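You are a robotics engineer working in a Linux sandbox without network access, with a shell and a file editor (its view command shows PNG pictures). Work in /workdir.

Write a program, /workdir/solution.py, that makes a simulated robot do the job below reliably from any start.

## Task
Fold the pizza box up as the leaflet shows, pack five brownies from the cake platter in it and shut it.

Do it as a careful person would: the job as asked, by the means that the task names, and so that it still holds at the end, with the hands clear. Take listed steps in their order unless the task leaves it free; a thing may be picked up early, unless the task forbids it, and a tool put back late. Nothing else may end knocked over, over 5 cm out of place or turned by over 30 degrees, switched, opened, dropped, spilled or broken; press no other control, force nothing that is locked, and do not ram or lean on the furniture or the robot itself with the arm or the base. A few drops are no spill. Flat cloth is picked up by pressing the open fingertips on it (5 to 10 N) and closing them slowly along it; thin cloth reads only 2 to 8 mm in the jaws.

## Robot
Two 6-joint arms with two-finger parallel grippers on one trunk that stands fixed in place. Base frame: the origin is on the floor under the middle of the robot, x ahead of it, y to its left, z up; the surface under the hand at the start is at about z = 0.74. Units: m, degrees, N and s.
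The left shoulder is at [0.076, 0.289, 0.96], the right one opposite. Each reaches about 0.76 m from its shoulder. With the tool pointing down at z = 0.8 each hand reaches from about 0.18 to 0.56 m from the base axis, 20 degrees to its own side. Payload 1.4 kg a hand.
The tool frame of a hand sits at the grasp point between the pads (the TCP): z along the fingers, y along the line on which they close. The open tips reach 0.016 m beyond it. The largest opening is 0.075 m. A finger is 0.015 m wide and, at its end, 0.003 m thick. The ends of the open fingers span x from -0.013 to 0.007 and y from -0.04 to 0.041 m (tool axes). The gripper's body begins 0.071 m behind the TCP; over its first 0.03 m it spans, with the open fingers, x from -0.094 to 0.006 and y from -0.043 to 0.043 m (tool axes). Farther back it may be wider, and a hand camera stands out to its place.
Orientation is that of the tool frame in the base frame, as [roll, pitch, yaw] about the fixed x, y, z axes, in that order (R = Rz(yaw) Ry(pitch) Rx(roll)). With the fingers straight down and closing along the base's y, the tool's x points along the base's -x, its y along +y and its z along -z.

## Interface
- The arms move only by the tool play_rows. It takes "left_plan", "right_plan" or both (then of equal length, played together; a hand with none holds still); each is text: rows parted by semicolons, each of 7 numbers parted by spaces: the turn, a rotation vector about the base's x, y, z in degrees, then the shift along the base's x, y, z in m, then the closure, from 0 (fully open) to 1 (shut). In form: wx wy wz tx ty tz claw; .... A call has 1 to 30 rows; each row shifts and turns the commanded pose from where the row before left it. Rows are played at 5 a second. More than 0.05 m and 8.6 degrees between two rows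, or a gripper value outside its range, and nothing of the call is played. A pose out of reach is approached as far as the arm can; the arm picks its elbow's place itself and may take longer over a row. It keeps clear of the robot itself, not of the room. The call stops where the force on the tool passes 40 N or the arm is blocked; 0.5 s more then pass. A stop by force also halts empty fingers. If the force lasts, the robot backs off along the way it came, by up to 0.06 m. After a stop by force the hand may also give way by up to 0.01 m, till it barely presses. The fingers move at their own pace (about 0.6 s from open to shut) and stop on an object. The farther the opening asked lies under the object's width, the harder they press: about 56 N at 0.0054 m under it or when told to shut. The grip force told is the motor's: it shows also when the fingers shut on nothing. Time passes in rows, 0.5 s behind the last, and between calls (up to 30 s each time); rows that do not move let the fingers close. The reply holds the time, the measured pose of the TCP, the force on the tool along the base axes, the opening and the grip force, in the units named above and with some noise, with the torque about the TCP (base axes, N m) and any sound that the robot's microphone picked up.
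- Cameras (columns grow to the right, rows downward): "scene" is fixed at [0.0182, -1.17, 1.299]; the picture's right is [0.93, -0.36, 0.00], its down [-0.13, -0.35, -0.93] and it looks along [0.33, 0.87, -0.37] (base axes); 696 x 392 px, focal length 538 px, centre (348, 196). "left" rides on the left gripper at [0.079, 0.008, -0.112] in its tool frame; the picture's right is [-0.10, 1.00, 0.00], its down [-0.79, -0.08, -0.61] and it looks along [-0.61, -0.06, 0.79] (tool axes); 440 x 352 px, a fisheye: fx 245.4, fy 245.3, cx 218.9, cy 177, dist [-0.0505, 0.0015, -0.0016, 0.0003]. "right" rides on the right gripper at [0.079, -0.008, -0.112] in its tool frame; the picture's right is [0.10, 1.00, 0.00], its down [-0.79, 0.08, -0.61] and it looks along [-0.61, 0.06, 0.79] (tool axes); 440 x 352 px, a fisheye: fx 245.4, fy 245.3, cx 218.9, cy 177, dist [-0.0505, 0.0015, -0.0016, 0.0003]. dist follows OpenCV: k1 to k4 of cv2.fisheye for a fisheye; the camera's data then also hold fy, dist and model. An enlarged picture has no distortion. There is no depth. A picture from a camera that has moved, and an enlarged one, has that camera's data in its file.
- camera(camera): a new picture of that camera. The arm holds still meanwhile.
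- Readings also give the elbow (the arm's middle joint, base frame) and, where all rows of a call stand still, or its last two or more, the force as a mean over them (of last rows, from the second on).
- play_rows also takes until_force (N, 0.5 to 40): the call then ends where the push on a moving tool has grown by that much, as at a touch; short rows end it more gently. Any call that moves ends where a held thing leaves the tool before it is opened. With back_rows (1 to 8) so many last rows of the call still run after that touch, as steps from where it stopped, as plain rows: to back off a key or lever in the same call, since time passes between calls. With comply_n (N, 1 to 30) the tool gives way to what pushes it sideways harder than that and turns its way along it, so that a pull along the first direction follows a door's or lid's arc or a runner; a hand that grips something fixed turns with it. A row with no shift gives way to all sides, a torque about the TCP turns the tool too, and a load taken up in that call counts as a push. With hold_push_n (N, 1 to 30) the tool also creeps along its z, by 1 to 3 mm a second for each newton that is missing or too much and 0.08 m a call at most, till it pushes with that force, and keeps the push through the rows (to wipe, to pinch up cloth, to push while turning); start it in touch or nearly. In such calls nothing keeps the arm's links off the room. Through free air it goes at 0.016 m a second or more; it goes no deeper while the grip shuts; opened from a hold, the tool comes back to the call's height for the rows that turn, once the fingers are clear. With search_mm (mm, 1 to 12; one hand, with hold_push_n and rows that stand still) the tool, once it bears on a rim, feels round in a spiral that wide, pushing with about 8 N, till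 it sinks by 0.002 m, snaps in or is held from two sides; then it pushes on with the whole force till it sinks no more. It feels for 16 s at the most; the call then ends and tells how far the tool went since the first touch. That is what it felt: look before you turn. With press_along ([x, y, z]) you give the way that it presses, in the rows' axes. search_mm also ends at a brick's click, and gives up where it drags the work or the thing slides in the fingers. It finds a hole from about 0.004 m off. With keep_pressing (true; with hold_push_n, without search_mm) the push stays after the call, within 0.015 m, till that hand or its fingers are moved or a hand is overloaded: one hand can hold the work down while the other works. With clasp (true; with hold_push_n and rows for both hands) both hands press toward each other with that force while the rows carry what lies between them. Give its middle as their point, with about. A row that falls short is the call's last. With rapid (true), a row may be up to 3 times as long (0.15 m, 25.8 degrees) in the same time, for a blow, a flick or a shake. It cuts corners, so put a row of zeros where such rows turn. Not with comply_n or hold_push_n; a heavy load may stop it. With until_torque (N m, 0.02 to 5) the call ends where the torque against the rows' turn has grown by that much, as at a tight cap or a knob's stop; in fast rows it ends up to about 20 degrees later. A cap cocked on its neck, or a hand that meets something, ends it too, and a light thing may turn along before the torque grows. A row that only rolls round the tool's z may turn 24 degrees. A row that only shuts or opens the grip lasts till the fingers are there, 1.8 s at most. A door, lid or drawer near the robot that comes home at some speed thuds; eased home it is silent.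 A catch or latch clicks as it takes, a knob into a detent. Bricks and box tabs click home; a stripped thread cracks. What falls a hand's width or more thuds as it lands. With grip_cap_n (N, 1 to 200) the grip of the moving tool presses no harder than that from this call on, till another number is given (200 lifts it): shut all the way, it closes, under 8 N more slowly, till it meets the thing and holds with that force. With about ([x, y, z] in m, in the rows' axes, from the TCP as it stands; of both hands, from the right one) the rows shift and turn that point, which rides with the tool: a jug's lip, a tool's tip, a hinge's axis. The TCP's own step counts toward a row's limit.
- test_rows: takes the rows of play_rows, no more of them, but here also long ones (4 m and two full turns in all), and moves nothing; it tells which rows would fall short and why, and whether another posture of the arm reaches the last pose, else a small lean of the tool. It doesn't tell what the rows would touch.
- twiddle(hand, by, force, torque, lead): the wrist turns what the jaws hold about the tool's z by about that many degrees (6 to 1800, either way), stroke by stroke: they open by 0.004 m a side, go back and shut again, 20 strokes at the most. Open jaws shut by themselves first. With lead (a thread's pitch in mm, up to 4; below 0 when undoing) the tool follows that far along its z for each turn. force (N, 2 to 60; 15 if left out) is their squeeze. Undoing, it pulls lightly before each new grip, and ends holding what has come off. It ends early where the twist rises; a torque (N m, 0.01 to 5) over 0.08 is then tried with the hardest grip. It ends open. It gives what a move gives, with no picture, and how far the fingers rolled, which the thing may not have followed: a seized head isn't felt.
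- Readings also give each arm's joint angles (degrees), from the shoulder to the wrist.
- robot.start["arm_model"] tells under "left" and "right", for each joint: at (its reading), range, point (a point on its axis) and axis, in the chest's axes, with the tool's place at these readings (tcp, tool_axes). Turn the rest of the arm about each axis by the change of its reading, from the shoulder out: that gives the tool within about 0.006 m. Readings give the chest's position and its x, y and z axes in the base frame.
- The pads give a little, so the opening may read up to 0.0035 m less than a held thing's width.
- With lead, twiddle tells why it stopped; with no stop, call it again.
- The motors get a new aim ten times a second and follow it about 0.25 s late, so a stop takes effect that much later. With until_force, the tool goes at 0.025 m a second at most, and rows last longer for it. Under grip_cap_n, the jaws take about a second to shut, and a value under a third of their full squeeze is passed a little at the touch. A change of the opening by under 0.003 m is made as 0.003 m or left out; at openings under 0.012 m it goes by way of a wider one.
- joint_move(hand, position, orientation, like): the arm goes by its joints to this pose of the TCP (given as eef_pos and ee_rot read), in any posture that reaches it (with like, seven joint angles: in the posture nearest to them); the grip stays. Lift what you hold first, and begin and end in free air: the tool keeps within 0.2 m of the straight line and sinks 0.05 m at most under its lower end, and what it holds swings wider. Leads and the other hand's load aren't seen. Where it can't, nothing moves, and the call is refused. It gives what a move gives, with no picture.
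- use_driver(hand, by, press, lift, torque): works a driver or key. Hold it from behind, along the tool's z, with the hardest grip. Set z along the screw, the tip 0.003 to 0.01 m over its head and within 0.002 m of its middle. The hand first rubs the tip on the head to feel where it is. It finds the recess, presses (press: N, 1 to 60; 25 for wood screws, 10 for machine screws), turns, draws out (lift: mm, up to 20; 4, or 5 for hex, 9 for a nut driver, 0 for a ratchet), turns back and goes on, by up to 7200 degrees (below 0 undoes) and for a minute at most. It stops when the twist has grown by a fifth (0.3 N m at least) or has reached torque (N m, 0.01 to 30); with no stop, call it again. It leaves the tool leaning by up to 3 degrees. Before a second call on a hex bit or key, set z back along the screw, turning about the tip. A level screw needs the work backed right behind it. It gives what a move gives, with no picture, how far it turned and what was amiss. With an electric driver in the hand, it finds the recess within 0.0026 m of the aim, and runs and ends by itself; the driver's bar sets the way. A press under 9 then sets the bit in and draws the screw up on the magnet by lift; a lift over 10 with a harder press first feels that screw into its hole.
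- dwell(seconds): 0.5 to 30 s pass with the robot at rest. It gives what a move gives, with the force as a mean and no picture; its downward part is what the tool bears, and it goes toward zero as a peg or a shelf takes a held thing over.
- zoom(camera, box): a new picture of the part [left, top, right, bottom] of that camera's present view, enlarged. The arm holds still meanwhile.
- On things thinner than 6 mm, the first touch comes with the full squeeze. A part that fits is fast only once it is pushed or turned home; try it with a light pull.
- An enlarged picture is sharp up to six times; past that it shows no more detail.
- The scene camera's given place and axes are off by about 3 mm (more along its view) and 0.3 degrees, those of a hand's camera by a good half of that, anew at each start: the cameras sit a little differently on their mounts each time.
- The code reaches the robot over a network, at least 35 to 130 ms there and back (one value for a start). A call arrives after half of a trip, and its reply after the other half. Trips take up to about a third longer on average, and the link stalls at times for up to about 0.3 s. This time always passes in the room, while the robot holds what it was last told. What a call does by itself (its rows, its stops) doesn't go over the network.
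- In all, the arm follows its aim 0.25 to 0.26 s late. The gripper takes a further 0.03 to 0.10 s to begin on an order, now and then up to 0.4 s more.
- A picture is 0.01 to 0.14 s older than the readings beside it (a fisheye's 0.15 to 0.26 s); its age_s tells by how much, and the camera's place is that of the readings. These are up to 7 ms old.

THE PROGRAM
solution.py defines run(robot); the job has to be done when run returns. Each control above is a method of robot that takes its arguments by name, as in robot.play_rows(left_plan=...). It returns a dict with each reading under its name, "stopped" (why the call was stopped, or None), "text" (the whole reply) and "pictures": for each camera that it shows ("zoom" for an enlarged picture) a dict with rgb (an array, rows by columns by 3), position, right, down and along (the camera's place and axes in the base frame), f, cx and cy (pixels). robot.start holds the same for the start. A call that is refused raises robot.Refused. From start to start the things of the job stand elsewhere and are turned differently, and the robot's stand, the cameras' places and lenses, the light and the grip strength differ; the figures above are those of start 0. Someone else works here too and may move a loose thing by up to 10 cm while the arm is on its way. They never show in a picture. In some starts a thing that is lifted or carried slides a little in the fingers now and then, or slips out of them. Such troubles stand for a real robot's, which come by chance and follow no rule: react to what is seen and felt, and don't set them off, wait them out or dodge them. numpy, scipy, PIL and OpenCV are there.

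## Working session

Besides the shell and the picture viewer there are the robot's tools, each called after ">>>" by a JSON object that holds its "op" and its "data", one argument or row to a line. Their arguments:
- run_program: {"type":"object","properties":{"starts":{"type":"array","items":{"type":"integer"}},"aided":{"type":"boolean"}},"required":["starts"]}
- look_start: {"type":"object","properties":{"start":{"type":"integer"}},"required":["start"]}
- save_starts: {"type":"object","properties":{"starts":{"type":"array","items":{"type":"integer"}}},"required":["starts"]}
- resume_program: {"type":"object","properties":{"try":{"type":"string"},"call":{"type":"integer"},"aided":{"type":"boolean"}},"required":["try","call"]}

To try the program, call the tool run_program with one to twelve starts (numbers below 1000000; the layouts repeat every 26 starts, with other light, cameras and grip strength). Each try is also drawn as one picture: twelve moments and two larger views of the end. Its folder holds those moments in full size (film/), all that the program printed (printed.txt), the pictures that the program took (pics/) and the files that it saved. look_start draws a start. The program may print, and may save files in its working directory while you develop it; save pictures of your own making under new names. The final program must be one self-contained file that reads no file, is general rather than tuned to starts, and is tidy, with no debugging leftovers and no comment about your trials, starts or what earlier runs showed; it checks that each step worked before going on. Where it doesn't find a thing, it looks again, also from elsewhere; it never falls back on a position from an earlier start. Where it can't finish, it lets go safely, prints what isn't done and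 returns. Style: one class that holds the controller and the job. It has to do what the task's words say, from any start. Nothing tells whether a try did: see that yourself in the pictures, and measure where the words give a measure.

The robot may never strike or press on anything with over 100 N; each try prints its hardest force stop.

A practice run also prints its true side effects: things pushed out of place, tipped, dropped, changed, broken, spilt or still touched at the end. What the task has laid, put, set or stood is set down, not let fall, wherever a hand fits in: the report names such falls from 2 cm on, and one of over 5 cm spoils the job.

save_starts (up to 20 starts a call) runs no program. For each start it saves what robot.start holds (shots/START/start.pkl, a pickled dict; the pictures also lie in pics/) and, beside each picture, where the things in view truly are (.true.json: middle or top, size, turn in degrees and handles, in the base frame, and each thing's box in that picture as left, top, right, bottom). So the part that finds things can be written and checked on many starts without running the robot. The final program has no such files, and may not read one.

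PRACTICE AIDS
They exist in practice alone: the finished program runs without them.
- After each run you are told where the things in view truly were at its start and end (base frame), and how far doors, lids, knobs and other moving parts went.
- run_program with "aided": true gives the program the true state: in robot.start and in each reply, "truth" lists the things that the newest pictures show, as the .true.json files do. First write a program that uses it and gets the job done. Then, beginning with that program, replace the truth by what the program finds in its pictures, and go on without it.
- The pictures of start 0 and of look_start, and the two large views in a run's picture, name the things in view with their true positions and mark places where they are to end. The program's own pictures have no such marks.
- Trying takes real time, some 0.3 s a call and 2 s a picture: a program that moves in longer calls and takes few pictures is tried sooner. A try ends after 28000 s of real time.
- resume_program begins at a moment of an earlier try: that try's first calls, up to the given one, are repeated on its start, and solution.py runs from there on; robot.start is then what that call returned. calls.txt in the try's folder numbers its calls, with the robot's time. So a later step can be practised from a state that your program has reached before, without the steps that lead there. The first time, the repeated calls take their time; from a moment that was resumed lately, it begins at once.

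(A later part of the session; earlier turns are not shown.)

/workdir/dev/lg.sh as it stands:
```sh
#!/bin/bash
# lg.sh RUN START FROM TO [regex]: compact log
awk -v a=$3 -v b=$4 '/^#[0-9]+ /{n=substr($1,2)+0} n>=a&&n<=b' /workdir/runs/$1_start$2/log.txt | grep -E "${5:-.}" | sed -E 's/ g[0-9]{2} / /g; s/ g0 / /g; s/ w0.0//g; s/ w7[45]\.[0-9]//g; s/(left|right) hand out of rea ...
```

```bash
cd /workdir; for s in 88:392 96:378 97:365; do echo "== $s"; W=190 dev/lg.sh 101 ${s%:*} ${s#*:} $((${s#*:}+42)); done
```

```text
== 88:392
#392 look_in SEE l ok 0.98 105 est 357,121,-0.7 FW~87(90)±2 WT~73(85)±4 IW~114(94)±5 BW~23(25)±3 FL~75(77)±10 fS~90(90)±1 fFE~83(90)±3 fBE~101(103)±5 fW~92(93)±5 nS~90(90)±1 nFE~80(90)±2 nBE
MARK stage7 #392 nBE=103 nS=90 nFE=90 BW=25 WT=85 nW=92 IW=94 FW=90 FL=77 fFE=90 fS=90 fW=93 fBE=103
#393 take_box |l -15,99,100 w29.4 F-2,-0,0 
#394 take_box SEE l ok 0.93 225 est 355,122,-0.4 FW~89(90)±1 WT~70(85)±4 IW~115(94)±5 BW~25(25)±2 FL~75(77)±10 fS~89(90)±1 fFE~84(90)±2 fBE~103(103)±4 fW~91(93)±3 nS~92(90)±0 nFE~82(90)±2 nB
#395 take_box |l -14,98,66 w29.4 F-0,-0,1 
#396 take_box |l -15,98,30 w29.4 F-0,1,1 
#397 take_box IW=96 |l -16,98,28 w9.0 F-1,-1,1 
#398 slide B368,145,-1.0 |l -14,126,28 w9.0 F1,-1,-0 
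#399 hold_stil |l -15,98,27 w9.0 F1,-2,16 
#400 lower_lid |r -1,-373,176 F0,-0,0 
#401 lower_lid B368,146,-1.0 |r -3,-309,56 F0,-1,-0 
#402 lower_lid L=10 |r -6,-82,184 F2,-0,1 
#403 leave_box WT=83 |l -16,97,74 w29.8 F0,0,-1 
#404 lower_lid |l 2,112,28 F0,0,0 
#405 lower_lid |l -2,105,25 F-0,1,0 
#406 lower_lid L=75 |r -9,-1,83 F-1,-1,1 
#407 lower_lid |l 2,139,78 F2,0,-2 
#408 lower_lid BW=91 |l 1,130,109 F-1,-0,0 
#409 lower_lid B368,140,-1.0 L=80 |l 1,82,83 F0,3,2 
#410 lower_lid L=85 FL=50 |r -8,3,67 F-0,-2,4 |l -1,88,69 F-0,-1,1 
#411 lower_lid |l -0,127,79 F-1,-2,0 
#412 lower_lid L=86 FL=38 |r -9,3,64 F-2,-6,8 
#414 lower_lid L=88 FL=17 |r -8,5,62 F-1,-2,12 
#415 lower_lid FL=40 L=59 |r -10,4,164 F-0,-0,-1 |l 0,198,151 F1,-1,-1 
#416 park |r -60,-595,231 w73.3 F1,-0,0 
#417 inspect |l 0,128,152 F-0,-0,1 
#418 inspect SEE l ok 0.75 118 est 358,146,-0.4 FW~89(90)±2 WT~73(83)±3 IW~119(96)±3 BW~86(91)±2 L~91(59)±2 FL~76(40)±3 fS~93(90)±1 fFE~84(90)±3 fBE~103(103)±5 fW~91(93)±4 nS~91(90)±1 nFE~83
#419 take_box |l -15,97,102 w29.8 F0,-0,0 
#420 take_box SEE l ok 0.79 169 est 358,146,-0.3 FW~89(90)±1 WT~72(83)±3 IW~119(96)±3 BW~22(91)±4 L~0(59)±4 FL~76(40)±3 fS~92(90)±1 fFE~85(90)±2 fBE~104(103)±5 fW~91(93)±4 nS~91(90)±1 nFE~83
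#421 take_box nBE=92 |l -15,97,66 w29.8 F0,-0,1 
#422 take_box fBE=93 |l -15,98,30 w29.8 F-0,0,1 
#423 take_box B368,141,-1.0 IW=97 |l -16,98,28 w9.0 F1,1,2 
#424 hold_stil |l -16,98,28 w9.0 F-0,-2,14 
#425 lower_lid |r -3,-371,185 F0,-0,0 
#426 lower_lid BW=52 |r -5,-308,61 F-1,-1,0 
#427 lower_lid |r -3,-309,59 F-0,1,1 
#428 lower_lid L=57 |r -6,-80,187 F-0,0,-0 
#429 leave_box WT=82 |l -16,98,75 w30.1 F1,-0,-1 
#430 lower_lid |l -1,112,28 F-1,1,0 
#431 lower_lid |l -1,104,25 F1,1,-0 
#432 lower_lid B411,184,21.0 L=62 |r 51,-5,168 F-2,-15,19 
#433 lower_lid B390,239,18.0 IW=98 |l -0,141,79 F0,-0,-1 
#434 lower_lid B386,242,17.0 L=61 nBE=111 BW=64 |l -1,129,104 F-1,-0,1 
== 96:378
#378 look_in SEE l ok 0.90 113 est 307,119,-0.3 FW~89(89)±2 WT~79(90)±4 IW~95(90)±5 BW~24(23)±3 L~2(2)±4 FL~75(79)±10 fS~89(91)±1 fFE~82(90)±3 fBE~102(103)±4 fW~93(92)±6 nS~89(90)±1 nFE~83(9
MARK stage7 #378 nBE=102 BW=23 nW=93 L=2 nFE=90 nS=90 FW=89 WT=90 IW=90 FL=79 fFE=90 fS=91 fW=92 fBE=103
#379 take_box |l -13,96,103 w29.6 F1,-0,1 
#380 take_box SEE l ok 0.93 238 est 306,119,-0.0 FW~89(89)±1 WT~75(90)±4 IW~93(90)±5 BW~24(23)±2 FL~75(79)±10 fS~88(91)±1 fFE~85(90)±1 fBE~105(103)±3 fW~91(92)±2 nS~91(90)±1 nFE~83(90)±2 nBE
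#381 take_box |l -16,99,67 w29.6 F-1,1,0 
#382 take_box |l -15,98,30 w29.6 F-1,0,1 
#383 take_box IW=91 |l -14,98,30 w9.1 F1,0,2 
#384 slide B357,142,-2.0 |l 26,130,29 w9.1 F-3,-1,0 
#385 hold_stil |l -16,98,29 w9.1 F1,-2,14 
#386 lower_lid |r 1,-373,177 F1,-1,-1 
#387 lower_lid |r -1,-310,57 F0,-0,-0 
#388 lower_lid L=12 |r 2,-83,191 F1,0,1 
#389 leave_box WT=87 |l -17,97,75 w30.5 F0,-0,-1 
#390 lower_lid |l 0,113,28 F-0,0,1 
#391 lower_lid |l -0,106,26 F0,-0,1 
#392 lower_lid L=72 |r -3,-3,87 F-1,-1,1 
#393 lower_lid |l 0,140,79 F0,0,-0 
#394 lower_lid BW=91 |l 0,130,110 F-1,-1,1 
#395 lower_lid B357,136,-2.0 FL=91 L=78 |l -1,82,80 F-0,1,-1 
#396 lower_lid B357,137,-2.0 FL=95 L=77 |r -3,-1,81 F-2,-5,7 |l -2,90,62 F-1,-0,0 
#397 lower_lid |l -1,128,77 F-2,-1,0 
#398 lower_lid |r -3,-1,81 F-3,-7,12 
#399 lower_lid L=78 FL=92 |r -1,-5,83 F2,1,0 
#400 lower_lid BW=89 |l 0,129,109 F-0,-0,-1 
#401 lower_lid B357,133,-2.0 L=81 FL=90 |l 1,77,81 F0,4,0 
#402 lower_lid B357,132,-2.0 FL=95 L=77 |r -2,-2,82 F-2,-6,7 |l -2,90,63 F-1,-1,0 
#403 lower_lid |l -2,128,78 F-2,-2,1 
#404 lower_lid |r -2,-1,82 F-2,-7,12 
#405 lower_lid L=78 FL=92 |r 1,-3,84 F1,2,0 
#406 lower_lid |l -0,129,110 F-0,1,-1 
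#407 lower_lid B357,127,-2.0 FL=89 L=81 |l 2,72,81 F1,4,0 
#408 lower_lid B358,126,-2.0 FL=94 L=77 |r -2,-2,83 F-3,-6,8 |l -1,89,65 F0,0,1 
#409 lower_lid |l -1,128,78 F-1,-1,1 
#410 lower_lid B358,127,-2.0 |r -1,-1,84 F-2,-7,14 
#411 lower_lid L=78 FL=92 |r 2,-3,85 F2,2,1 
#412 lower_lid B361,135,-1.0 FL=79 L=58 |r -0,1,168 F-1,-1,-1 |l -1,198,150 F0,-0,0 
#413 park |r -48,-599,224 w73.0 F1,-0,1 
#414 inspect |l -1,129,153 F1,1,0 
#415 inspect SEE l ok 0.62 126 est 351,148,0.9 FW~93(89)±2 WT~75(87)±5 IW~92(92)±6 BW~90(89)±2 L~87(58)±2 FL~70(79)±2 fS~91(91)±1 fFE~85(90)±3 fBE~104(103)±4 fW~91(92)±3 nS~90(90)±1 nFE~83(9
#416 take_box |l -16,96,102 w30.0 F0,-1,1 
#417 take_box SEE l ok 0.73 154 est 350,148,0.8 FW~92(89)±1 WT~75(87)±5 IW~97(92)±3 BW~22(89)±4 L~0(58)±4 FL~71(79)±2 fS~91(91)±1 fFE~87(90)±2 fBE~103(103)±4 fW~91(92)±3 nS~92(90)±0 nFE~84(9
#418 take_box nBE=92 |l -16,98,68 w30.0 F0,-1,1 
#419 take_box fBE=93 |l -14,97,30 w30.0 F1,-0,0 
#420 take_box B361,138,-1.0 IW=93 |l -16,98,29 w9.1 F-0,-1,2 
== 97:365
#365 look_in SEE l ok 0.93 114 est 303,122,-0.0 FW~88(89)±2 WT~75(89)±4 IW~96(90)±5 BW~25(24)±3 FL~75(78)±10 fS~90(91)±1 fFE~81(90)±3 fBE~98(103)±5 fW~96(94)±6 nS~90(90)±1 nFE~83(90)±2 nBE~9
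MARK stage7 #365 BW=24 fBE=103 fS=91 nBE=102 nFE=90 nS=90 WT=89 IW=90 FL=78 FW=89 fW=94 nW=92 fFE=90
#366 take_box |l -15,97,100 w29.9 F1,0,2 
#367 take_box SEE l ok 0.89 190 est 302,121,0.2 FW~89(89)±1 WT~75(89)±4 IW~96(90)±5 BW~24(24)±2 FL~75(78)±10 fS~89(91)±1 fFE~85(90)±2 fBE~100(103)±4 fW~93(94)±2 nS~90(90)±1 nFE~83(90)±2 nBE~
#368 take_box |l -15,97,65 w29.9 F-1,0,0 
#369 take_box |l -15,98,28 w29.9 F0,-0,1 
#370 take_box IW=91 |l -15,97,27 w9.1 F1,-1,2 
#371 slide B358,143,-2.0 |l 32,126,27 w9.1 F-2,-1,1 
#372 hold_stil |l -13,97,27 w9.1 F2,-3,14 
#373 lower_lid |r 0,-373,180 F0,-1,1 
#374 lower_lid |r -2,-309,60 F0,-1,0 
#375 lower_lid L=9 |r 2,-82,191 F0,0,0 
#376 leave_box WT=87 |l -18,95,75 w29.6 F-1,1,-0 
#377 lower_lid |l 0,111,27 F0,0,1 
#378 lower_lid |l -0,105,27 F1,0,0 
#379 lower_lid L=69 |r -1,-1,91 F-1,-1,1 
#380 lower_lid |l -0,139,79 F0,1,-1 
#381 lower_lid BW=91 |l 0,129,109 F-1,-0,-0 
#382 lower_lid FL=100 L=75 |l -1,81,78 F0,1,0 
#383 lower_lid L=87 FL=91 |r -1,2,66 F-2,-1,1 |l -2,89,63 F-2,-1,1 
#384 lower_lid |l -2,127,77 F-1,-1,-0 
#385 lower_lid L=94 FL=86 |r -2,0,52 F-1,-2,2 
#387 lower_lid |r -0,2,53 F1,0,8 
#388 lower_lid BW=88 |r -0,4,170 F0,-1,-1 |l -2,198,150 F-0,-1,-1 
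#389 park |r -45,-600,226 w73.1 F2,-2,0 
#390 inspect |l -1,128,151 F0,-1,0 
#391 inspect SEE l ok 0.93 190 est 349,151,-0.7 FW~92(90)±1 WT~75(87)±5 IW~93(92)±6 BW~95(88)±1 L~82(94)±1 FL~75(86)±2 fS~92(91)±1 fFE~85(90)±3 fBE~96(103)±6 fW~93(94)±3 nS~89(90)±1 nFE~84(9
MARK stage8 #391 BW=88 fBE=103 fS=91 nBE=102 nFE=90 L=94 nS=90 WT=87 IW=92 FL=86 FW=90 fW=94 nW=92 fFE=90
MARK stop #391 BW=88 fBE=103 fS=91 nBE=102 nFE=90 L=94 nS=90 WT=87 IW=92 FL=86 FW=90 fW=94 nW=92 fFE=90
#392 retire |l -3,128,149 F1,-0,0 |r -38,-601,226 w73.1 F1,-0,0 
#393 park |l -54,297,223 F-0,-0,-1 
MARK end #393 BW=88 fBE=103 fS=91 nBE=102 nFE=90 L=94 nS=90 WT=87 IW=92 FL=86 FW=90 fW=94 nW=92 fFE=90
```

```bash
cd /workdir; cat src/i_shut.py; cat /tmp/e.py; cat /tmp/x3.py
```

```text
    # ------------------------------------------------------------ shutting the lid

    def shut_phases(self, across, pitch):
        """Waypoints to come behind the lid, to stand it up, to lead its wings and then its flap in, to press it down
        and to come away."""
        rest, bent, at = self.angle('back wall'), self.angle('lid'), partial(self.lid_way, across, pitch)
        over = [at(*step, push=2) for step in ((92, 28, 0.13, 58), (92, 42, 0.12, 50), (92, 55, 0.11, 40), (90, 71, 0.105, 30))
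                if sum(step[:2]) > min(rest + bent, 150)]
        if rest + bent < 60:                               # the hand comes under the lid as low as the table lets it
            come = [at(19, 0, 0.225, 72, 0.03), at(19, 0, 0.165, 72, 0.011)]
            rise = [at(*step, push=1) for step in ((30, 0, 0.165, 72), *self.RISE)] + [at(90, 9, 0.14, 64, push=0.5)]
        else:
            come, rise = [at(rest, bent, 0.12, np.interp(rest + bent, (100, 160), (64, 32)), off) for off in (0.06, 0.02)], []
        return [come, rise, over, [at(90, bent, 0.105, lean, push=2) for bent, lean in ((75, 28), (79, 26), (84, 24))],
                [at(90, 90, 0.105, 22, push=push) for push in (3, 8)], [at(90, 90, 0.105, 22, off) for off in (0.004, 0.03, 0.12)]]

    def lid_path(self, across, pitch):
        return [way for phase in self.shut_phases(across, pitch) for way in phase[:1] + phase[-1:]]

    def in_front(self, *steps):
        """Waypoints of the left hand's shut fingers in front of the box, from steps of y and z in mm and their lean."""
        return {'left': [self.way(vec(0, y, z) / 1000, turn(X, -lean) @ attitude(), 0) for y, z, lean in steps]}

    def lower_lid(self, higher):
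        """Push the lid over with the right hand, while the left one steadies the box and then tucks the flap in,
        so many mm higher than usual. If the flap lands on the front wall, it is pushed in deeper."""
        lying = self.angle('back wall') + self.angle('lid') < 60
        self.park('right')
        if lying:
            self.take_box(28, 0.03)
            place = vec(max(0.35, self.table_edge + 0.08), 0.15, 0)
            if np.linalg.norm((place - self.state[BOX]) * [1, 0.8, 0.2]) > 0.015:
                self.slide('left', place)
            self.hold_still(12, 28)
        choice = self.easiest([Choice(60 * abs(across) + 0.1 * pitch, 'right', partial(self.lid_path, across, pitch))
                               for across, pitch in product((0, 0.025, 0.05, -0.03, -0.06), (0, 12, 24))], False)
        come, rise, over, tuck, press, away = self.shut_phases(*choice.phases.args)
        self.glide('right', lifted(come[0], 0.12 * lying))
        if not self.settle({'right': come}, 0.005) and self.miss('right', come[-1]) > 0.02:
            raise GiveUp('the lid is out of reach')
        if lying:
            self.move({'right': rise}, step=0.016, still=1)
            self.leave_box(28, 0.03)
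        self.settle(self.in_front((125, 70, 38), (112, 27, 38)), 0.004, step=0.02)
        self.move(self.in_front((106, 27, 38)), step=0.01)
        self.move({'right': over}, step=0.012, still=1)
        self.move(self.in_front((135, 35, 38), (140, 80, 45)), step=0.02)
        for depth in (79, 73, 67):
            self.settle(self.in_front((130, 110 + higher, 55)), 0.003, step=0.02)
            self.move(self.in_front((103, 94 + higher, 55), (depth, 80 + higher, 55)), step=0.008, still=1)
            self.move({'right': tuck, **self.in_front((depth, 72, 55), (depth + 2, 66, 55), (90, 63, 55))}, step=0.005, still=2)
            self.move(self.in_front((130, 76, 55)), step=0.025)
            self.move({'right': press[:1]}, step=0.01, still=2)
            if self.in_box('right', TIP)[0][2] < 0.066:
                self.move({'right': press}, step=0.01, still=SET)
                break
            self.move({'right': over[-1:]}, step=0.01, still=2)
        self.settle({'right': away, **self.in_front((200, 150, 30))}, 0.03, step=0.012)
        self.disturb(0.008, 3)

    def shut(self):
        """Shut the lid till it is seen to lie level, with the brownies hidden."""
        for higher in (0, -6, 6, 0):
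            self.lower_lid(higher)
            self.park('right')
            picture = self.inspect({'back wall': (88, 4), 'lid': (80, 12)})
            showing = np.sum(self.find_brownies('left', picture, CARD, self.state[BOX][:2], vec(0.07, 0.07))[:, 3] > 0.65)
            if showing < 2 and self.angle('back wall') + self.angle('lid') > 171:
                return
            for hinge, lying, ajar in (('back wall', 22, 62), ('lid', 0, 50)):
                self.expect(hinge, lying if showing > 3 else ajar, 4)
        raise GiveUp('the lid does not stay shut')

    # ------------------------------------------------------------ the whole job

    def retire(self):
        """Let go of the box and take both hands out of the way."""
        self.move({'right': [self.aim['right']._replace(width=OPEN, wrench=np.zeros(6))]} if self.holding else
                  {hand: [self.aim[hand]] for hand in HANDS}, still=1, grip_cap_n=200)
        if self.holding:
            self.settle({'right': [lifted(self.aim['right'], 0.05)]}, 0.03)
            self.park('right')
            self.reset(TILT, 0, 0)
            self.leave_box()
        self.let_go()
        for hand in HANDS:
            self.park(hand)

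    def steps(self):
        return [('find the blank and the brownies', self.survey), ('fold the sides up', self.fold_sides),
                ('stand the sides upright', self.flatten_sides), ('fold the ears in', self.fold_ears),
                ('roll the front wall over the ears', self.fold_front_wall),
                ('crease the back wall, the wings and the flap', self.fold_lid), ('pack five brownies', self.pack),
                ('shut the lid', self.shut)]

    def run(self):
        steps = self.steps()
        try:
            while steps:
                steps[0][1]()
                del steps[0]
        except (GiveUp, self.robot.Refused) as trouble:
            print('Stopped: %s. Not done: %s.' % (trouble, '; '.join(name for name, _ in steps)))
        self.retire()
class Exp(Dev):
    def FINGERTIP(s, h): return -s.width(h) / 2 * Y * (h == 'left' and s.stage == 4)
    def roll(s):
        s.rolls = getattr(s, 'rolls', 0) + 1
        if s.rolls > 3: raise GiveUp('three rolls failed')
        r = super().roll(); s.mark('roll'); return r
def run(robot): main(robot, lambda j: j.go(), retire=True, cls=Exp)
def shut_exp(j):
    x = np.clip(0.355, j.table_edge + 0.04, j.platter_edge - 0.14)
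    j.present(x, 0.14, 8, 6)
    j.twist('flap', 20, 135)
    j.stand_back(0.36, -0.33, 0.26, attitude(-25, roll=70))
    j.present(max(0.302, j.platter_edge - 0.274), 0.12, 0, 0)
    j.leave_box()
    j.expect('back wall', 24, 7); j.expect('lid', -3, 7)
    j.press_wall()
    j.mark('stage6')
    j.pack()
    j.mark('stage7')
    j.shut()
    j.robot.dwell(seconds=20); j.snap('left'); j.mark('after')
def run(robot): main(robot, shut_exp, '087', retire=True)
```

```bash
cd /workdir; cat src/c_move.py
```

```text
    def snap(self, hand):
        """A picture from a hand's camera, without its colour cast: the gripper's body, at the bottom, is grey."""
        picture = self.robot.camera(camera=hand)['pictures'][hand]
        grey = picture['rgb'][300:, 170:280].mean((0, 1))
        return {**picture, 'rgb': develop(picture['rgb'], self.gain.setdefault(hand, grey.mean() / grey))}

    def balance(self, hand, picture):
        """Set the colours of a hand's camera so that the table round the flat blank is grey and the blank as light as usual."""
        view = self.from_above(hand, self.without_gripper(hand, picture), CARD, self.state[BOX][:2] - (0.15, 0.42), (60, 140), 0.005)
        _, warmth, light = colour_planes(view)
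        card, table = view[(warmth > 0.17) & (light > 2 * DARK)], view[(warmth < 0.13) & (light > DARK)]
        if min(len(card), len(table)) > 300:
            tint = TABLE_TINT / np.median(table, 0)
            self.gain[hand] *= tint / tint[1] * CARD_GREEN / np.median(card[:, 1])

    def overhead(self, hand, x, y, height, yaw, pitch):
        """Take a hand to a view of the table; y and yaw are given as for the left hand."""
        self.glide(hand, Way(vec(x, y * SIDE[hand], TABLE + height), attitude(yaw * SIDE[hand], pitch), OPEN, np.zeros(6)))

    def look(self, hand):
        """Find the box from where the hand is, or else from farther off."""
        for view in (None, (0.28, 0.1, 0.22, 0, -6), (0.3, 0.25, 0.23, -40, -3), (0.3, 0, 0.2, -20, 0), (0.4, 0.2, 0.2, -70, 0)):
            if view:
                self.let_go()
                self.overhead(hand, *view)
            picture = self.snap(hand)
            if self.observe(hand, picture):
                return picture
        raise GiveUp('the box is not to be seen')

    # ------------------------------------------------------------ what the arms can reach

    def way(self, point, tool, width, tip=TIP, force=NONE, at=None):
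        """A waypoint, given in the box frame: the tool's point tip is there, and pushes with force (or at does)."""
        origin, axes = self.box_frame()
        tool = axes @ tool
        arm, force = np.broadcast_arrays(tool @ (tip if at is None else at), force @ axes.T)
        return Way(origin + point @ axes.T - tool @ tip, tool, width, np.concatenate([force, cross(arm, force)], -1))

    def carried(self, way, place):
        """The waypoint as it would be if the box stood at this place (x, y, yaw)."""
        swing = spin((place[..., 2:] - self.state[BOX][2]) * Z)
        return Way(place * [1, 1, 0] + TABLE * Z + apply(swing, way.tcp - self.box_frame()[0]), swing @ way.tool, way.width,
                   np.concatenate([apply(swing, way.wrench[..., :3]), apply(swing, way.wrench[..., 3:])], -1))

    def motor_angles(self, hand, way):
        """The joints' readings at a waypoint, how far the command must lie beyond them, and the reach to spare."""
        errors = self.state[ARM[hand]]
        q, spare = inverse(self.root[hand] + errors[12:15], way.tcp, way.tool)
        jacobian, weight = forward(self.root[hand], q)[2:4]
        give = apply(undo(jacobian), way.wrench) / STIFFNESS
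        strain = np.linalg.norm(apply(jacobian[..., :3, :], give), axis=-1)
        give = give * (MOST_STRAIN / np.maximum(strain, MOST_STRAIN))[..., None]
        return q - errors[:6] - errors[6:12] * weight + FLEX * give, give, np.minimum(spare - 0.004, 0.4 * (0.125 - strain))

    def margin(self, hand, way):
        """How far a waypoint is within the arm's limits, in degrees of its joints or in mm."""
        q, give, spare = self.motor_angles(hand, way)
        tcp, tool, *_, forearm = forward(self.root[hand], q + give)
        hull = tcp[..., None, :] + HULL @ undo(tool)
        ledge = (outside(hull, *LEDGE) - LEDGE_GAP - 0.012 * (np.abs(hull[..., 1]) > 0.22)).min(-1)
        ledge = np.minimum(ledge, outside(hull - self.root[hand], *COLUMN).min(-1) - LEDGE_GAP)
        for points, gap in ((hull, 0.046), (forearm, 0.09)):
            ledge = np.minimum(ledge, np.linalg.norm(points[..., :2] - POLE, axis=-1).min(-1) - gap)
        joints = [np.minimum(a - JOINT_RANGE[:, 0], JOINT_RANGE[:, 1] - a).min(-1) for a in (q, q + give)]
        elbow = np.minimum(q, q + give)[..., 2] - ELBOW_BEND - np.radians(self.least_bend[hand])
        return np.minimum(1000 * np.minimum(spare, ledge - self.shy[hand]), np.degrees(np.min([elbow, *joints], 0)))

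    def leeway(self, way, points):
        """The gap in mm between a hand at a waypoint and points that are given in the box frame."""
        origin, axes = self.box_frame()
        local = (origin + np.r_[points, [-Z]] @ axes.T - way.tcp[..., None, :]) @ way.tool
        body = np.minimum(outside(local, vec(-0.044, 0, -0.13), vec(0.05, 0.06, 0.07)),
                          outside(local, vec(0.05, 0, -0.125), vec(0.05, 0.02, 0.025)))
        local[..., 1] = np.abs(np.abs(local[..., 1]) - np.asarray(way.width)[..., None] / 2)
        normals, distances = finger_faces(0)
        return 1000 * np.minimum((local @ normals.T - distances).max(-1), body).min(-1)

    # ------------------------------------------------------------ moving the arms

    def rebase(self, hand, width, stopped=False):
        """Take the arm's present pose as the start of its next move. After a stop the robot does so, too."""
        q = inverse(self.root[hand], *self.read_pose(hand))[0]
        lag = 0 * q if stopped else inverse(self.root[hand], *self.command[hand])[0] - q
        self.lag[hand] = np.clip(lag, -2.5 * FRICTION_LAG, 2.5 * FRICTION_LAG)
        self.joints[hand], self.command[hand] = q, forward(self.root[hand], q + self.lag[hand])[:2]
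        self.aim[hand] = Way(*self.true_pose(hand), width, np.zeros(6))

    def row_count(self, hand, way, step, by_joints):
        ends = sum(self.motor_angles(hand, stack([self.aim[hand], way]))[:2])
        tcp, tool = forward(self.root[hand], ends)[:2]
        swing = np.abs(ends[1] - ends[0]).max() / 0.23 if by_joints else np.linalg.norm(rotvec_of(tool[1] @ tool[0].T)) / 0.115
        return int(max(np.linalg.norm(tcp[1] - tcp[0]) / step, abs(way.width - self.aim[hand].width) / step, swing)) + 1

    def row(self, hand, way, share, by_joints):
        """The row that goes on to this share of the leg to a waypoint. It allows for the joints' give and friction."""
        partway = between(self.aim[hand], way, share)
        if by_joints:
            first, last = sum(self.motor_angles(hand, stack([self.aim[hand], way]))[:2])
            q, give = first + (last - first) * (1 - np.cos(np.pi * share) + 2 * share) / 4, 0
        else:
            q, give, _ = self.motor_angles(hand, partway)
        lag, change = self.lag[hand], q - self.joints[hand]
        most = np.maximum(FRICTION_LAG, np.abs(lag) - 0.2 * np.abs(change))
        self.lag[hand] = np.clip(lag + 6 * change, -np.where(lag < 0, most, FRICTION_LAG), np.where(lag > 0, most, FRICTION_LAG))
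        (from_tcp, from_tool), (tcp, tool) = self.command[hand], forward(self.root[hand], q + give + self.lag[hand])[:2]
        self.joints[hand], self.command[hand] = q, (tcp, tool)
        return np.r_[np.degrees(rotvec_of(tool @ from_tool.T)), tcp - from_tcp, np.clip(1 - partway.width / OPEN, 0, 1)]

    def move(self, plans, step=0.035, still=0, by_joints=False, **options):
        """Play each hand's waypoints, in step with the other's. Tells whether they were played to their end."""
        rows, legs = [], []
        last = max(map(len, plans.values())) - 1
        for leg in range(last + 1):
            ends = {hand: ways[min(leg, len(ways) - 1)] for hand, ways in plans.items()}
            count = max(self.row_count(hand, end, step, by_joints) for hand, end in ends.items())
            easing = [count - 0.25] * bool(still and leg == last)
            for share in np.r_[1:count, easing, count] / count:
                row = np.array([self.row(hand, end, share, by_joints) for hand, end in ends.items()])
                size = max(np.linalg.norm(row[:, :3], axis=1).max() / 8.5, np.linalg.norm(row[:, 3:6], axis=1).max() / 0.049)
                parts = int(size / (3 if by_joints else 1)) + 1
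                rows += [row / ([parts] * 6 + [1])] * parts
                legs += [leg] * parts
            self.aim.update(ends)
        rows = np.array(rows + [rows[-1] * ([0] * 6 + [1])] * still)
        if still:                                          # the fingers answer sooner than the arm
            rows[1:, :, 6] = rows[:-1, :, 6].copy()
        for first in range(0, len(rows), 30):
            texts = {hand + '_plan': ';'.join(' '.join('%.5f' % value for value in row) for row in rows[first:first + 30, number])
                     for number, hand in enumerate(plans)}
            self.reading = self.robot.play_rows(**texts, **options, **({'rapid': True} if by_joints else {}))
            self.clicks += self.reading['text'].count('click')
            stopped, short = self.reading['stopped'], re.search(r'out of reach[^(]*\(row (\d+)', self.reading['text'])
            if stopped:
                self.recover(plans)
                for hand in plans:                         # an arm that stalls in free air, stretched out, is kept more bent
                    if by_joints and 'blocked;' in stopped and self.joints[hand][2] < 1:
                        self.least_bend[hand] = 18
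                slipped = re.search(r'row (\d+).*held thing left', stopped)
                leg = legs[min(first + int(slipped.group(1)), len(legs)) - 1] if slipped else None
                return bool(slipped) and self.move({hand: ways[min(leg, len(ways) - 1):] for hand, ways in plans.items()},
                                                   step, still, by_joints, **options)
            if short:
                for number, hand in enumerate(plans):
                    self.take_back(hand, rows[first + int(short.group(1)) - 1:, number])
                return False
        return True

    def take_back(self, hand, rows):
        """Strike from the record of a hand's command the rows that were not played: all but a part of the first."""
        told = re.search(hand + r' hand out of reach(.*?)short by ([\d.]+) m and ([\d.]+) deg', self.reading['text'])
        lacking = np.hypot(float(told.group(2)), 0.002 * float(told.group(3))) if told else 0
        rows[0] *= lacking / max(np.linalg.norm(rows[0, :6] * np.repeat([0.002, 1], 3)), lacking, 1e-6)
        self.shy[hand] = min(self.shy[hand] + 0.001 * bool(told and 'meet the robot' in told.group(1)), 0.006)
        (tcp, tool), held = self.command[hand], self.aim[hand]
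        for row in rows[::-1]:
            tcp, tool = tcp - row[3:6], spin(-np.radians(row[:3])) @ tool
        self.rebase(hand, held.width)
        self.command[hand], self.aim[hand] = (tcp, tool), self.aim[hand]._replace(wrench=held.wrench)

    def recover(self, moved):
        """After a stop, go on from where the arms are, and press on the box again."""
        for hand in HANDS:
            held = self.aim[hand]
            self.rebase(hand, held.width, stopped=True)
            if hand in self.bracing and hand not in moved:
                self.move({hand: [held._replace(tcp=self.aim[hand].tcp)]})

    def miss(self, hand, way):
        return np.linalg.norm(self.aim[hand].tcp - way.tcp)

    def settle(self, plans, tolerance=0.002, **options):
        """Move through free air, and correct the last pose till it is met. Tells whether it nearly is."""
        for _ in range(3):
            if self.move(plans, still=1, **options):
                for hand, ways in plans.items():
                    self.rebase(hand, ways[-1].width)
            miss = max(self.miss(hand, ways[-1]) for hand, ways in plans.items())
            if miss < tolerance:
                break
            plans, options = {hand: ways[-1:] for hand, ways in plans.items()}, {}
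        return miss < max(tolerance, 0.005)

    def crease(self, hand, ways, step):
        """Bend a panel along waypoints and keep it bent till its crease has set, also if the arm is stopped on the way."""
        for _ in range(2):
            if self.move({hand: ways}, step, SET):
                return
            ways = ways[np.argmin([self.miss(hand, way) for way in ways]):]
        self.move({hand: [self.aim[hand]]}, still=SET)

    def glide(self, hand, way, tolerance=0.02):
        """Travel to a waypoint in free air, over the top of the box. The other hand is parked first, if it is idle."""
        if OTHER[hand] not in self.bracing and not (self.holding and hand == 'right'):
            self.park(OTHER[hand])
        return self.settle({hand: self.over_the_box(hand, way)}, tolerance, step=0.06, by_joints=True)

    def over_the_box(self, hand, way):
        height = TABLE + max(0.045 + self.rim()[:, 2].max(), 0.075)
        return [lifted(end, max(height - end.tcp[2], 0)) for end in (self.aim[hand], way) if end.tcp[2] < height - 0.01] + [way]

    def park(self, hand):
        spot = Way(vec(0.3, 0.45 * SIDE[hand], TABLE + 0.24), attitude(), OPEN, np.zeros(6))
        if np.linalg.norm(self.aim[hand].tcp - spot.tcp) > 0.03:
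            self.settle({hand: self.over_the_box(hand, spot)}, 0.03, step=0.06, by_joints=True)
```

```bash
cd /workdir; cat src/g_lid.py; grep -n "def inspect" -A22 src/e_two.py
```

```text
    # ------------------------------------------------------------ the back wall and the lid

    # For a panel as the blank lies flat: a point of its crease, the jaws astride of it, the corner of the jaws
    # that is nearest to the crease, and how far from the crease that corner grips.
    ASTRIDE = {
        'far wing': (vec(0.092, -0.308, 0), turn(Z, 24) @ attitude(roll=90), vec(0.007, 0, 0.016), 0.025),
        'near wing': (vec(-0.092, -0.308, 0), turn(Z, -24) @ turn(Y, 180) @ attitude(roll=90), vec(0.007, 0, 0.016), 0.025),
        'flap': (vec(0, -0.3457, 0), turn(Z, -25) @ attitude(roll=90), vec(0.002, 0, 0.016), 0.014),
    }

    WALL_GRIP = 28                                         # a harder grip would squeeze the wall's tabs out of their slots

    def jaw_way(self, hinge, raised, twist, width, off=0.0, up=0.0, bent=None, pull=0):
        """The jaws are astride of a panel of the lid, which is twisted so far; off and up take them away from it."""
        crease, tool, lead, reach = self.ASTRIDE[hinge]
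        rotation, shift = self.posed('lid', {'back wall': raised, 'lid': self.angle('lid') if bent is None else bent})
        swing = turn(cross(PANELS[hinge].outward, Z), twist)
        return self.way(rotation @ (crease + reach * swing @ PANELS[hinge].outward + up * Z) + shift, rotation @ swing @ tool,
                        width, lead + off * Z, -pull * rotation[:, 1], lead)

    def wall_grip(self, height=17, width=0.0, press=0):
        """The left hand's jaws are astride of the front wall, their tips so many mm up; it may hold the box down."""
        return self.way(vec(-16, 98, height) / 1000, attitude(), width, force=-press * Z, at=TIP - 0.06 * Y * (press > 5))

    def twist_phases(self, hinge, raised, bend):
        """Waypoints to grip a panel of the raised lid, to twist it over and back to where it rests, and to let go."""
        rest, settled = self.angle('back wall'), 0.6 * bend - 6
        first, up = (28, 0.075) if hinge == 'near wing' else (0, 0.04)
        return [[self.jaw_way(hinge, rest, first, OPEN, 0.085, up), self.jaw_way(hinge, rest, first, OPEN, 0.08)],
                [self.jaw_way(hinge, rest, first, 0.065)], [self.jaw_way(hinge, rest, first, 0)],
                [self.jaw_way(hinge, rest + (raised - rest) * min(2 * share, 1), first + share * (bend - first), 0)
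                 for share in np.linspace(0, 1, 11)],
                [self.jaw_way(hinge, raised + share * (rest - raised), bend + share * (settled - bend), 0) for share in (0.25, 0.5, 0.75, 1)],
                [self.jaw_way(hinge, rest, settled, 0.025, off) for off in (0, 0.04, 0.08)]]

    def take_box(self, height=17, opening=0.045):
        """Grip the front wall with the left hand."""
        for _ in range(3):
            self.glide('left', self.wall_grip(100, opening))
            self.look('left')
            if self.settle({'left': [self.wall_grip(65, opening)]}, 0.003):
                self.move({'left': [self.wall_grip(height, opening)]}, step=0.02)
                self.move({'left': [self.wall_grip(height)]}, still=4, grip_cap_n=self.WALL_GRIP)
                self.holding = self.holds_wall()
                if self.holding:
                    return
                self.leave_box(height, opening)
        raise GiveUp('the front wall cannot be gripped')

    def leave_box(self, height=17, opening=0.04):
        self.bracing.clear()
        self.holding = False
        self.settle({'left': [self.wall_grip(height), self.wall_grip(height, opening), self.wall_grip(75, opening)]}, 0.03, step=0.02, grip_cap_n=200)
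        self.disturb(0.002, 0.5)

    def hold_still(self, press, height=17):
        """Have the left hand, which grips the front wall, bear down on the table."""
        self.move({'left': [self.wall_grip(height), self.wall_grip(height, press=press)]}, step=0.012)
        self.bracing.add('left')

    def present(self, x, y, yaw, tilt):
        """Take the box that the left hand grips to a place, and stand it there, tipped on its front edge."""
        for _ in range(3):
            self.bracing.clear()
            self.state[TILT] = np.radians(max(tilt, 7))
            ways = [lifted(self.wall_grip(), 0.008)]
            self.state[BOX] = x, y, np.radians(yaw)
            self.settle({'left': ways + [lifted(self.wall_grip(), 0.008)]}, 0.004, step=0.025)
            self.reset(TILT, np.radians(tilt), np.radians(2 * (tilt > 0)))
            self.hold_still(3 if tilt else 14)
            self.disturb(0.006, 2)
            if self.holds_wall():
                return
            self.reset(TILT, 0, 0)
            self.leave_box()
            self.disturb(0.02, 6)
            self.take_box()
        raise GiveUp('the box slips out of the hand')

    def stand_back(self, x, y, height, tool=None):
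        """Take the right hand in a straight line to a place that is clear of the lid."""
        self.settle({'right': [Way(vec(x, y, TABLE + height), self.aim['right'].tool if tool is None else tool, OPEN, np.zeros(6))]},
                    0.03, step=0.05)

    def peer(self, way):
        self.settle({'right': self.over_the_box('right', way) if self.angle('back wall') < 10 else [way]}, 0.01, step=0.05)
        self.observe('right', self.snap('right'))

    def twist(self, hinge, raised, bend):
        """Grip a panel of the lid and bend it over."""
        for _ in range(5):
            self.peer(self.twist_phases(hinge, raised, bend)[0][0])
            near, around, grip, twist, back, away = self.twist_phases(hinge, raised, bend)
            self.settle({'right': near[1:] + around}, 0.004)
            self.move({'right': grip}, still=6, grip_cap_n=200)
            if not self.layers('right'):
                self.move({'right': around + near[1:]}, step=0.02)
                self.expect('back wall', self.angle('back wall'), 7)
                continue
            self.crease('right', twist, 0.02)
            held = self.layers('right') > 0
            self.move({'right': back + away}, step=0.02)
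            self.expect(hinge, *((0.6 * bend - 6, 6) if held else (35, 20)))
            self.expect('back wall', self.angle('back wall') - 2, 4.9)
            self.expect('lid', self.angle('lid'), 3)
            if held:
                return
        raise GiveUp('the %s cannot be gripped' % hinge)

    def lid_way(self, across, pitch, raised, bent, along, lean, off=0.0, push=0.0):
        """The shut fingers touch the lid's outer face, so far along it from its hinge."""
        rotation, shift = self.posed('lid', {'back wall': raised, 'lid': bent})
        spot, yaw = vec(across, -0.1525 - along, -CARD / 2 - 0.002 - off), np.interp(lean, (40, 70), (0, -20))
        return self.way(rotation @ spot + shift, turn(X, self.state[TILT] * 180 / np.pi) @ turn(Y, -pitch) @ attitude(yaw, roll=lean), 0,
                        force=push * (rotation[:, 2] + 0.5 * rotation[:, 1] * (bent < 60)))

    RISE = ((45, 0, 0.165, 72), (62, 3, 0.16, 70), (80, 8, 0.15, 68), (92, 17, 0.14, 64))     # as lid_way takes them

    def raise_back_wall(self, x):
        """Tip the box, put a finger under its lid, let the box down again and push the lid upright."""
        at = partial(self.lid_way, -0.02, 0)
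        for _ in range(3):
            self.glide('right', Way(vec(0.36, -0.33, TABLE + 0.26), attitude(-35, roll=72), 0, np.zeros(6)), 0.03)
            self.present(x, 0.16, 0, 32)
            raised = max(self.angle('back wall') - 4, -4)
            self.settle({'right': [at(raised, -2, along, 72, 0.035) for along in (0.275, 0.2)]}, 0.006, step=0.04)
            plans = {hand: [] for hand in HANDS}
            for tilt in np.linspace(32, 0, 6):
                self.reset(TILT, np.radians(tilt), 0)
                plans['left'].append(self.wall_grip(press=3))
                plans['right'].append(at(max(38 - 1.2 * tilt, raised), 0, 0.185, 72))
            self.move(plans, step=0.015)
            self.hold_still(14)
            self.move({'right': [at(*step, push=1) for step in self.RISE]}, step=0.02, still=2)
            self.settle({'right': [at(*step) for step in self.RISE[::-1]] + [at(24, 0, along, 72, 0.02) for along in (0.18, 0.235)]},
                        0.03, step=0.03)
            self.stand_back(0.33, -0.25, 0.32, attitude(-25, roll=50))
            self.disturb(0.006, 2)
            self.expect('lid', -1, 2)
            self.expect('back wall', 24, 10)
            self.observe('right', self.snap('right'))
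            if self.angle('back wall') > 14:
                return
        raise GiveUp('the back wall does not stay up')

    def tuck_ears(self):
        """Now that the sides are stiff, push the back ears in farther: the back wall would jam under one that stands out."""
        for ear in EARS[:2]:
            for _ in range(3):
                self.fold_ear(ear, EAR_PUSH['again'])
                if self.angle(ear) > 92:
                    break
        self.let_go()

    def fold_lid(self):
        """With the box in the left hand, crease the back wall, the wings and the flap."""
        x = np.clip(0.355, self.table_edge + 0.04, self.platter_edge - 0.14)
        self.tuck_ears()
        self.take_box()
        self.raise_back_wall(x)
        self.present(x, 0.3, -22, 14)
        self.twist('far wing', 28, 168)
        self.stand_back(x - 0.065, -0.08, 0.31)
        self.present(x, 0.25, -10, 13)
        self.twist('near wing', 30, 168)
        self.stand_back(0.33, -0.24, 0.32, attitude(-25, roll=60))
        self.present(x, 0.14, 8, 6)
        self.twist('flap', 20, 135)
        self.stand_back(0.36, -0.33, 0.26, attitude(-25, roll=70))
        self.present(max(0.302, self.platter_edge - 0.274), 0.12, 0, 0)
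        self.leave_box()
        self.expect('back wall', 24, 7)
        self.expect('lid', -3, 7)
        self.press_wall()
244:    def inspect(self, guesses):
245-        """Look at the whole box from above, and measure the hinges that have a guess (angle, spread) anew."""
246-        self.let_go()
247-        self.glide('left', self.way(vec(0, 0.13, 0.15), attitude(-80), OPEN))
248-        for hinge, guess in guesses.items():
249-            self.expect(hinge, *guess)
250-        picture = self.look('left')
251-        for hinge in guesses:
252-            if self.doubt(hinge) > 5:
253-                self.expect(hinge, self.angle(hinge), 4.5)
254-        return picture
```

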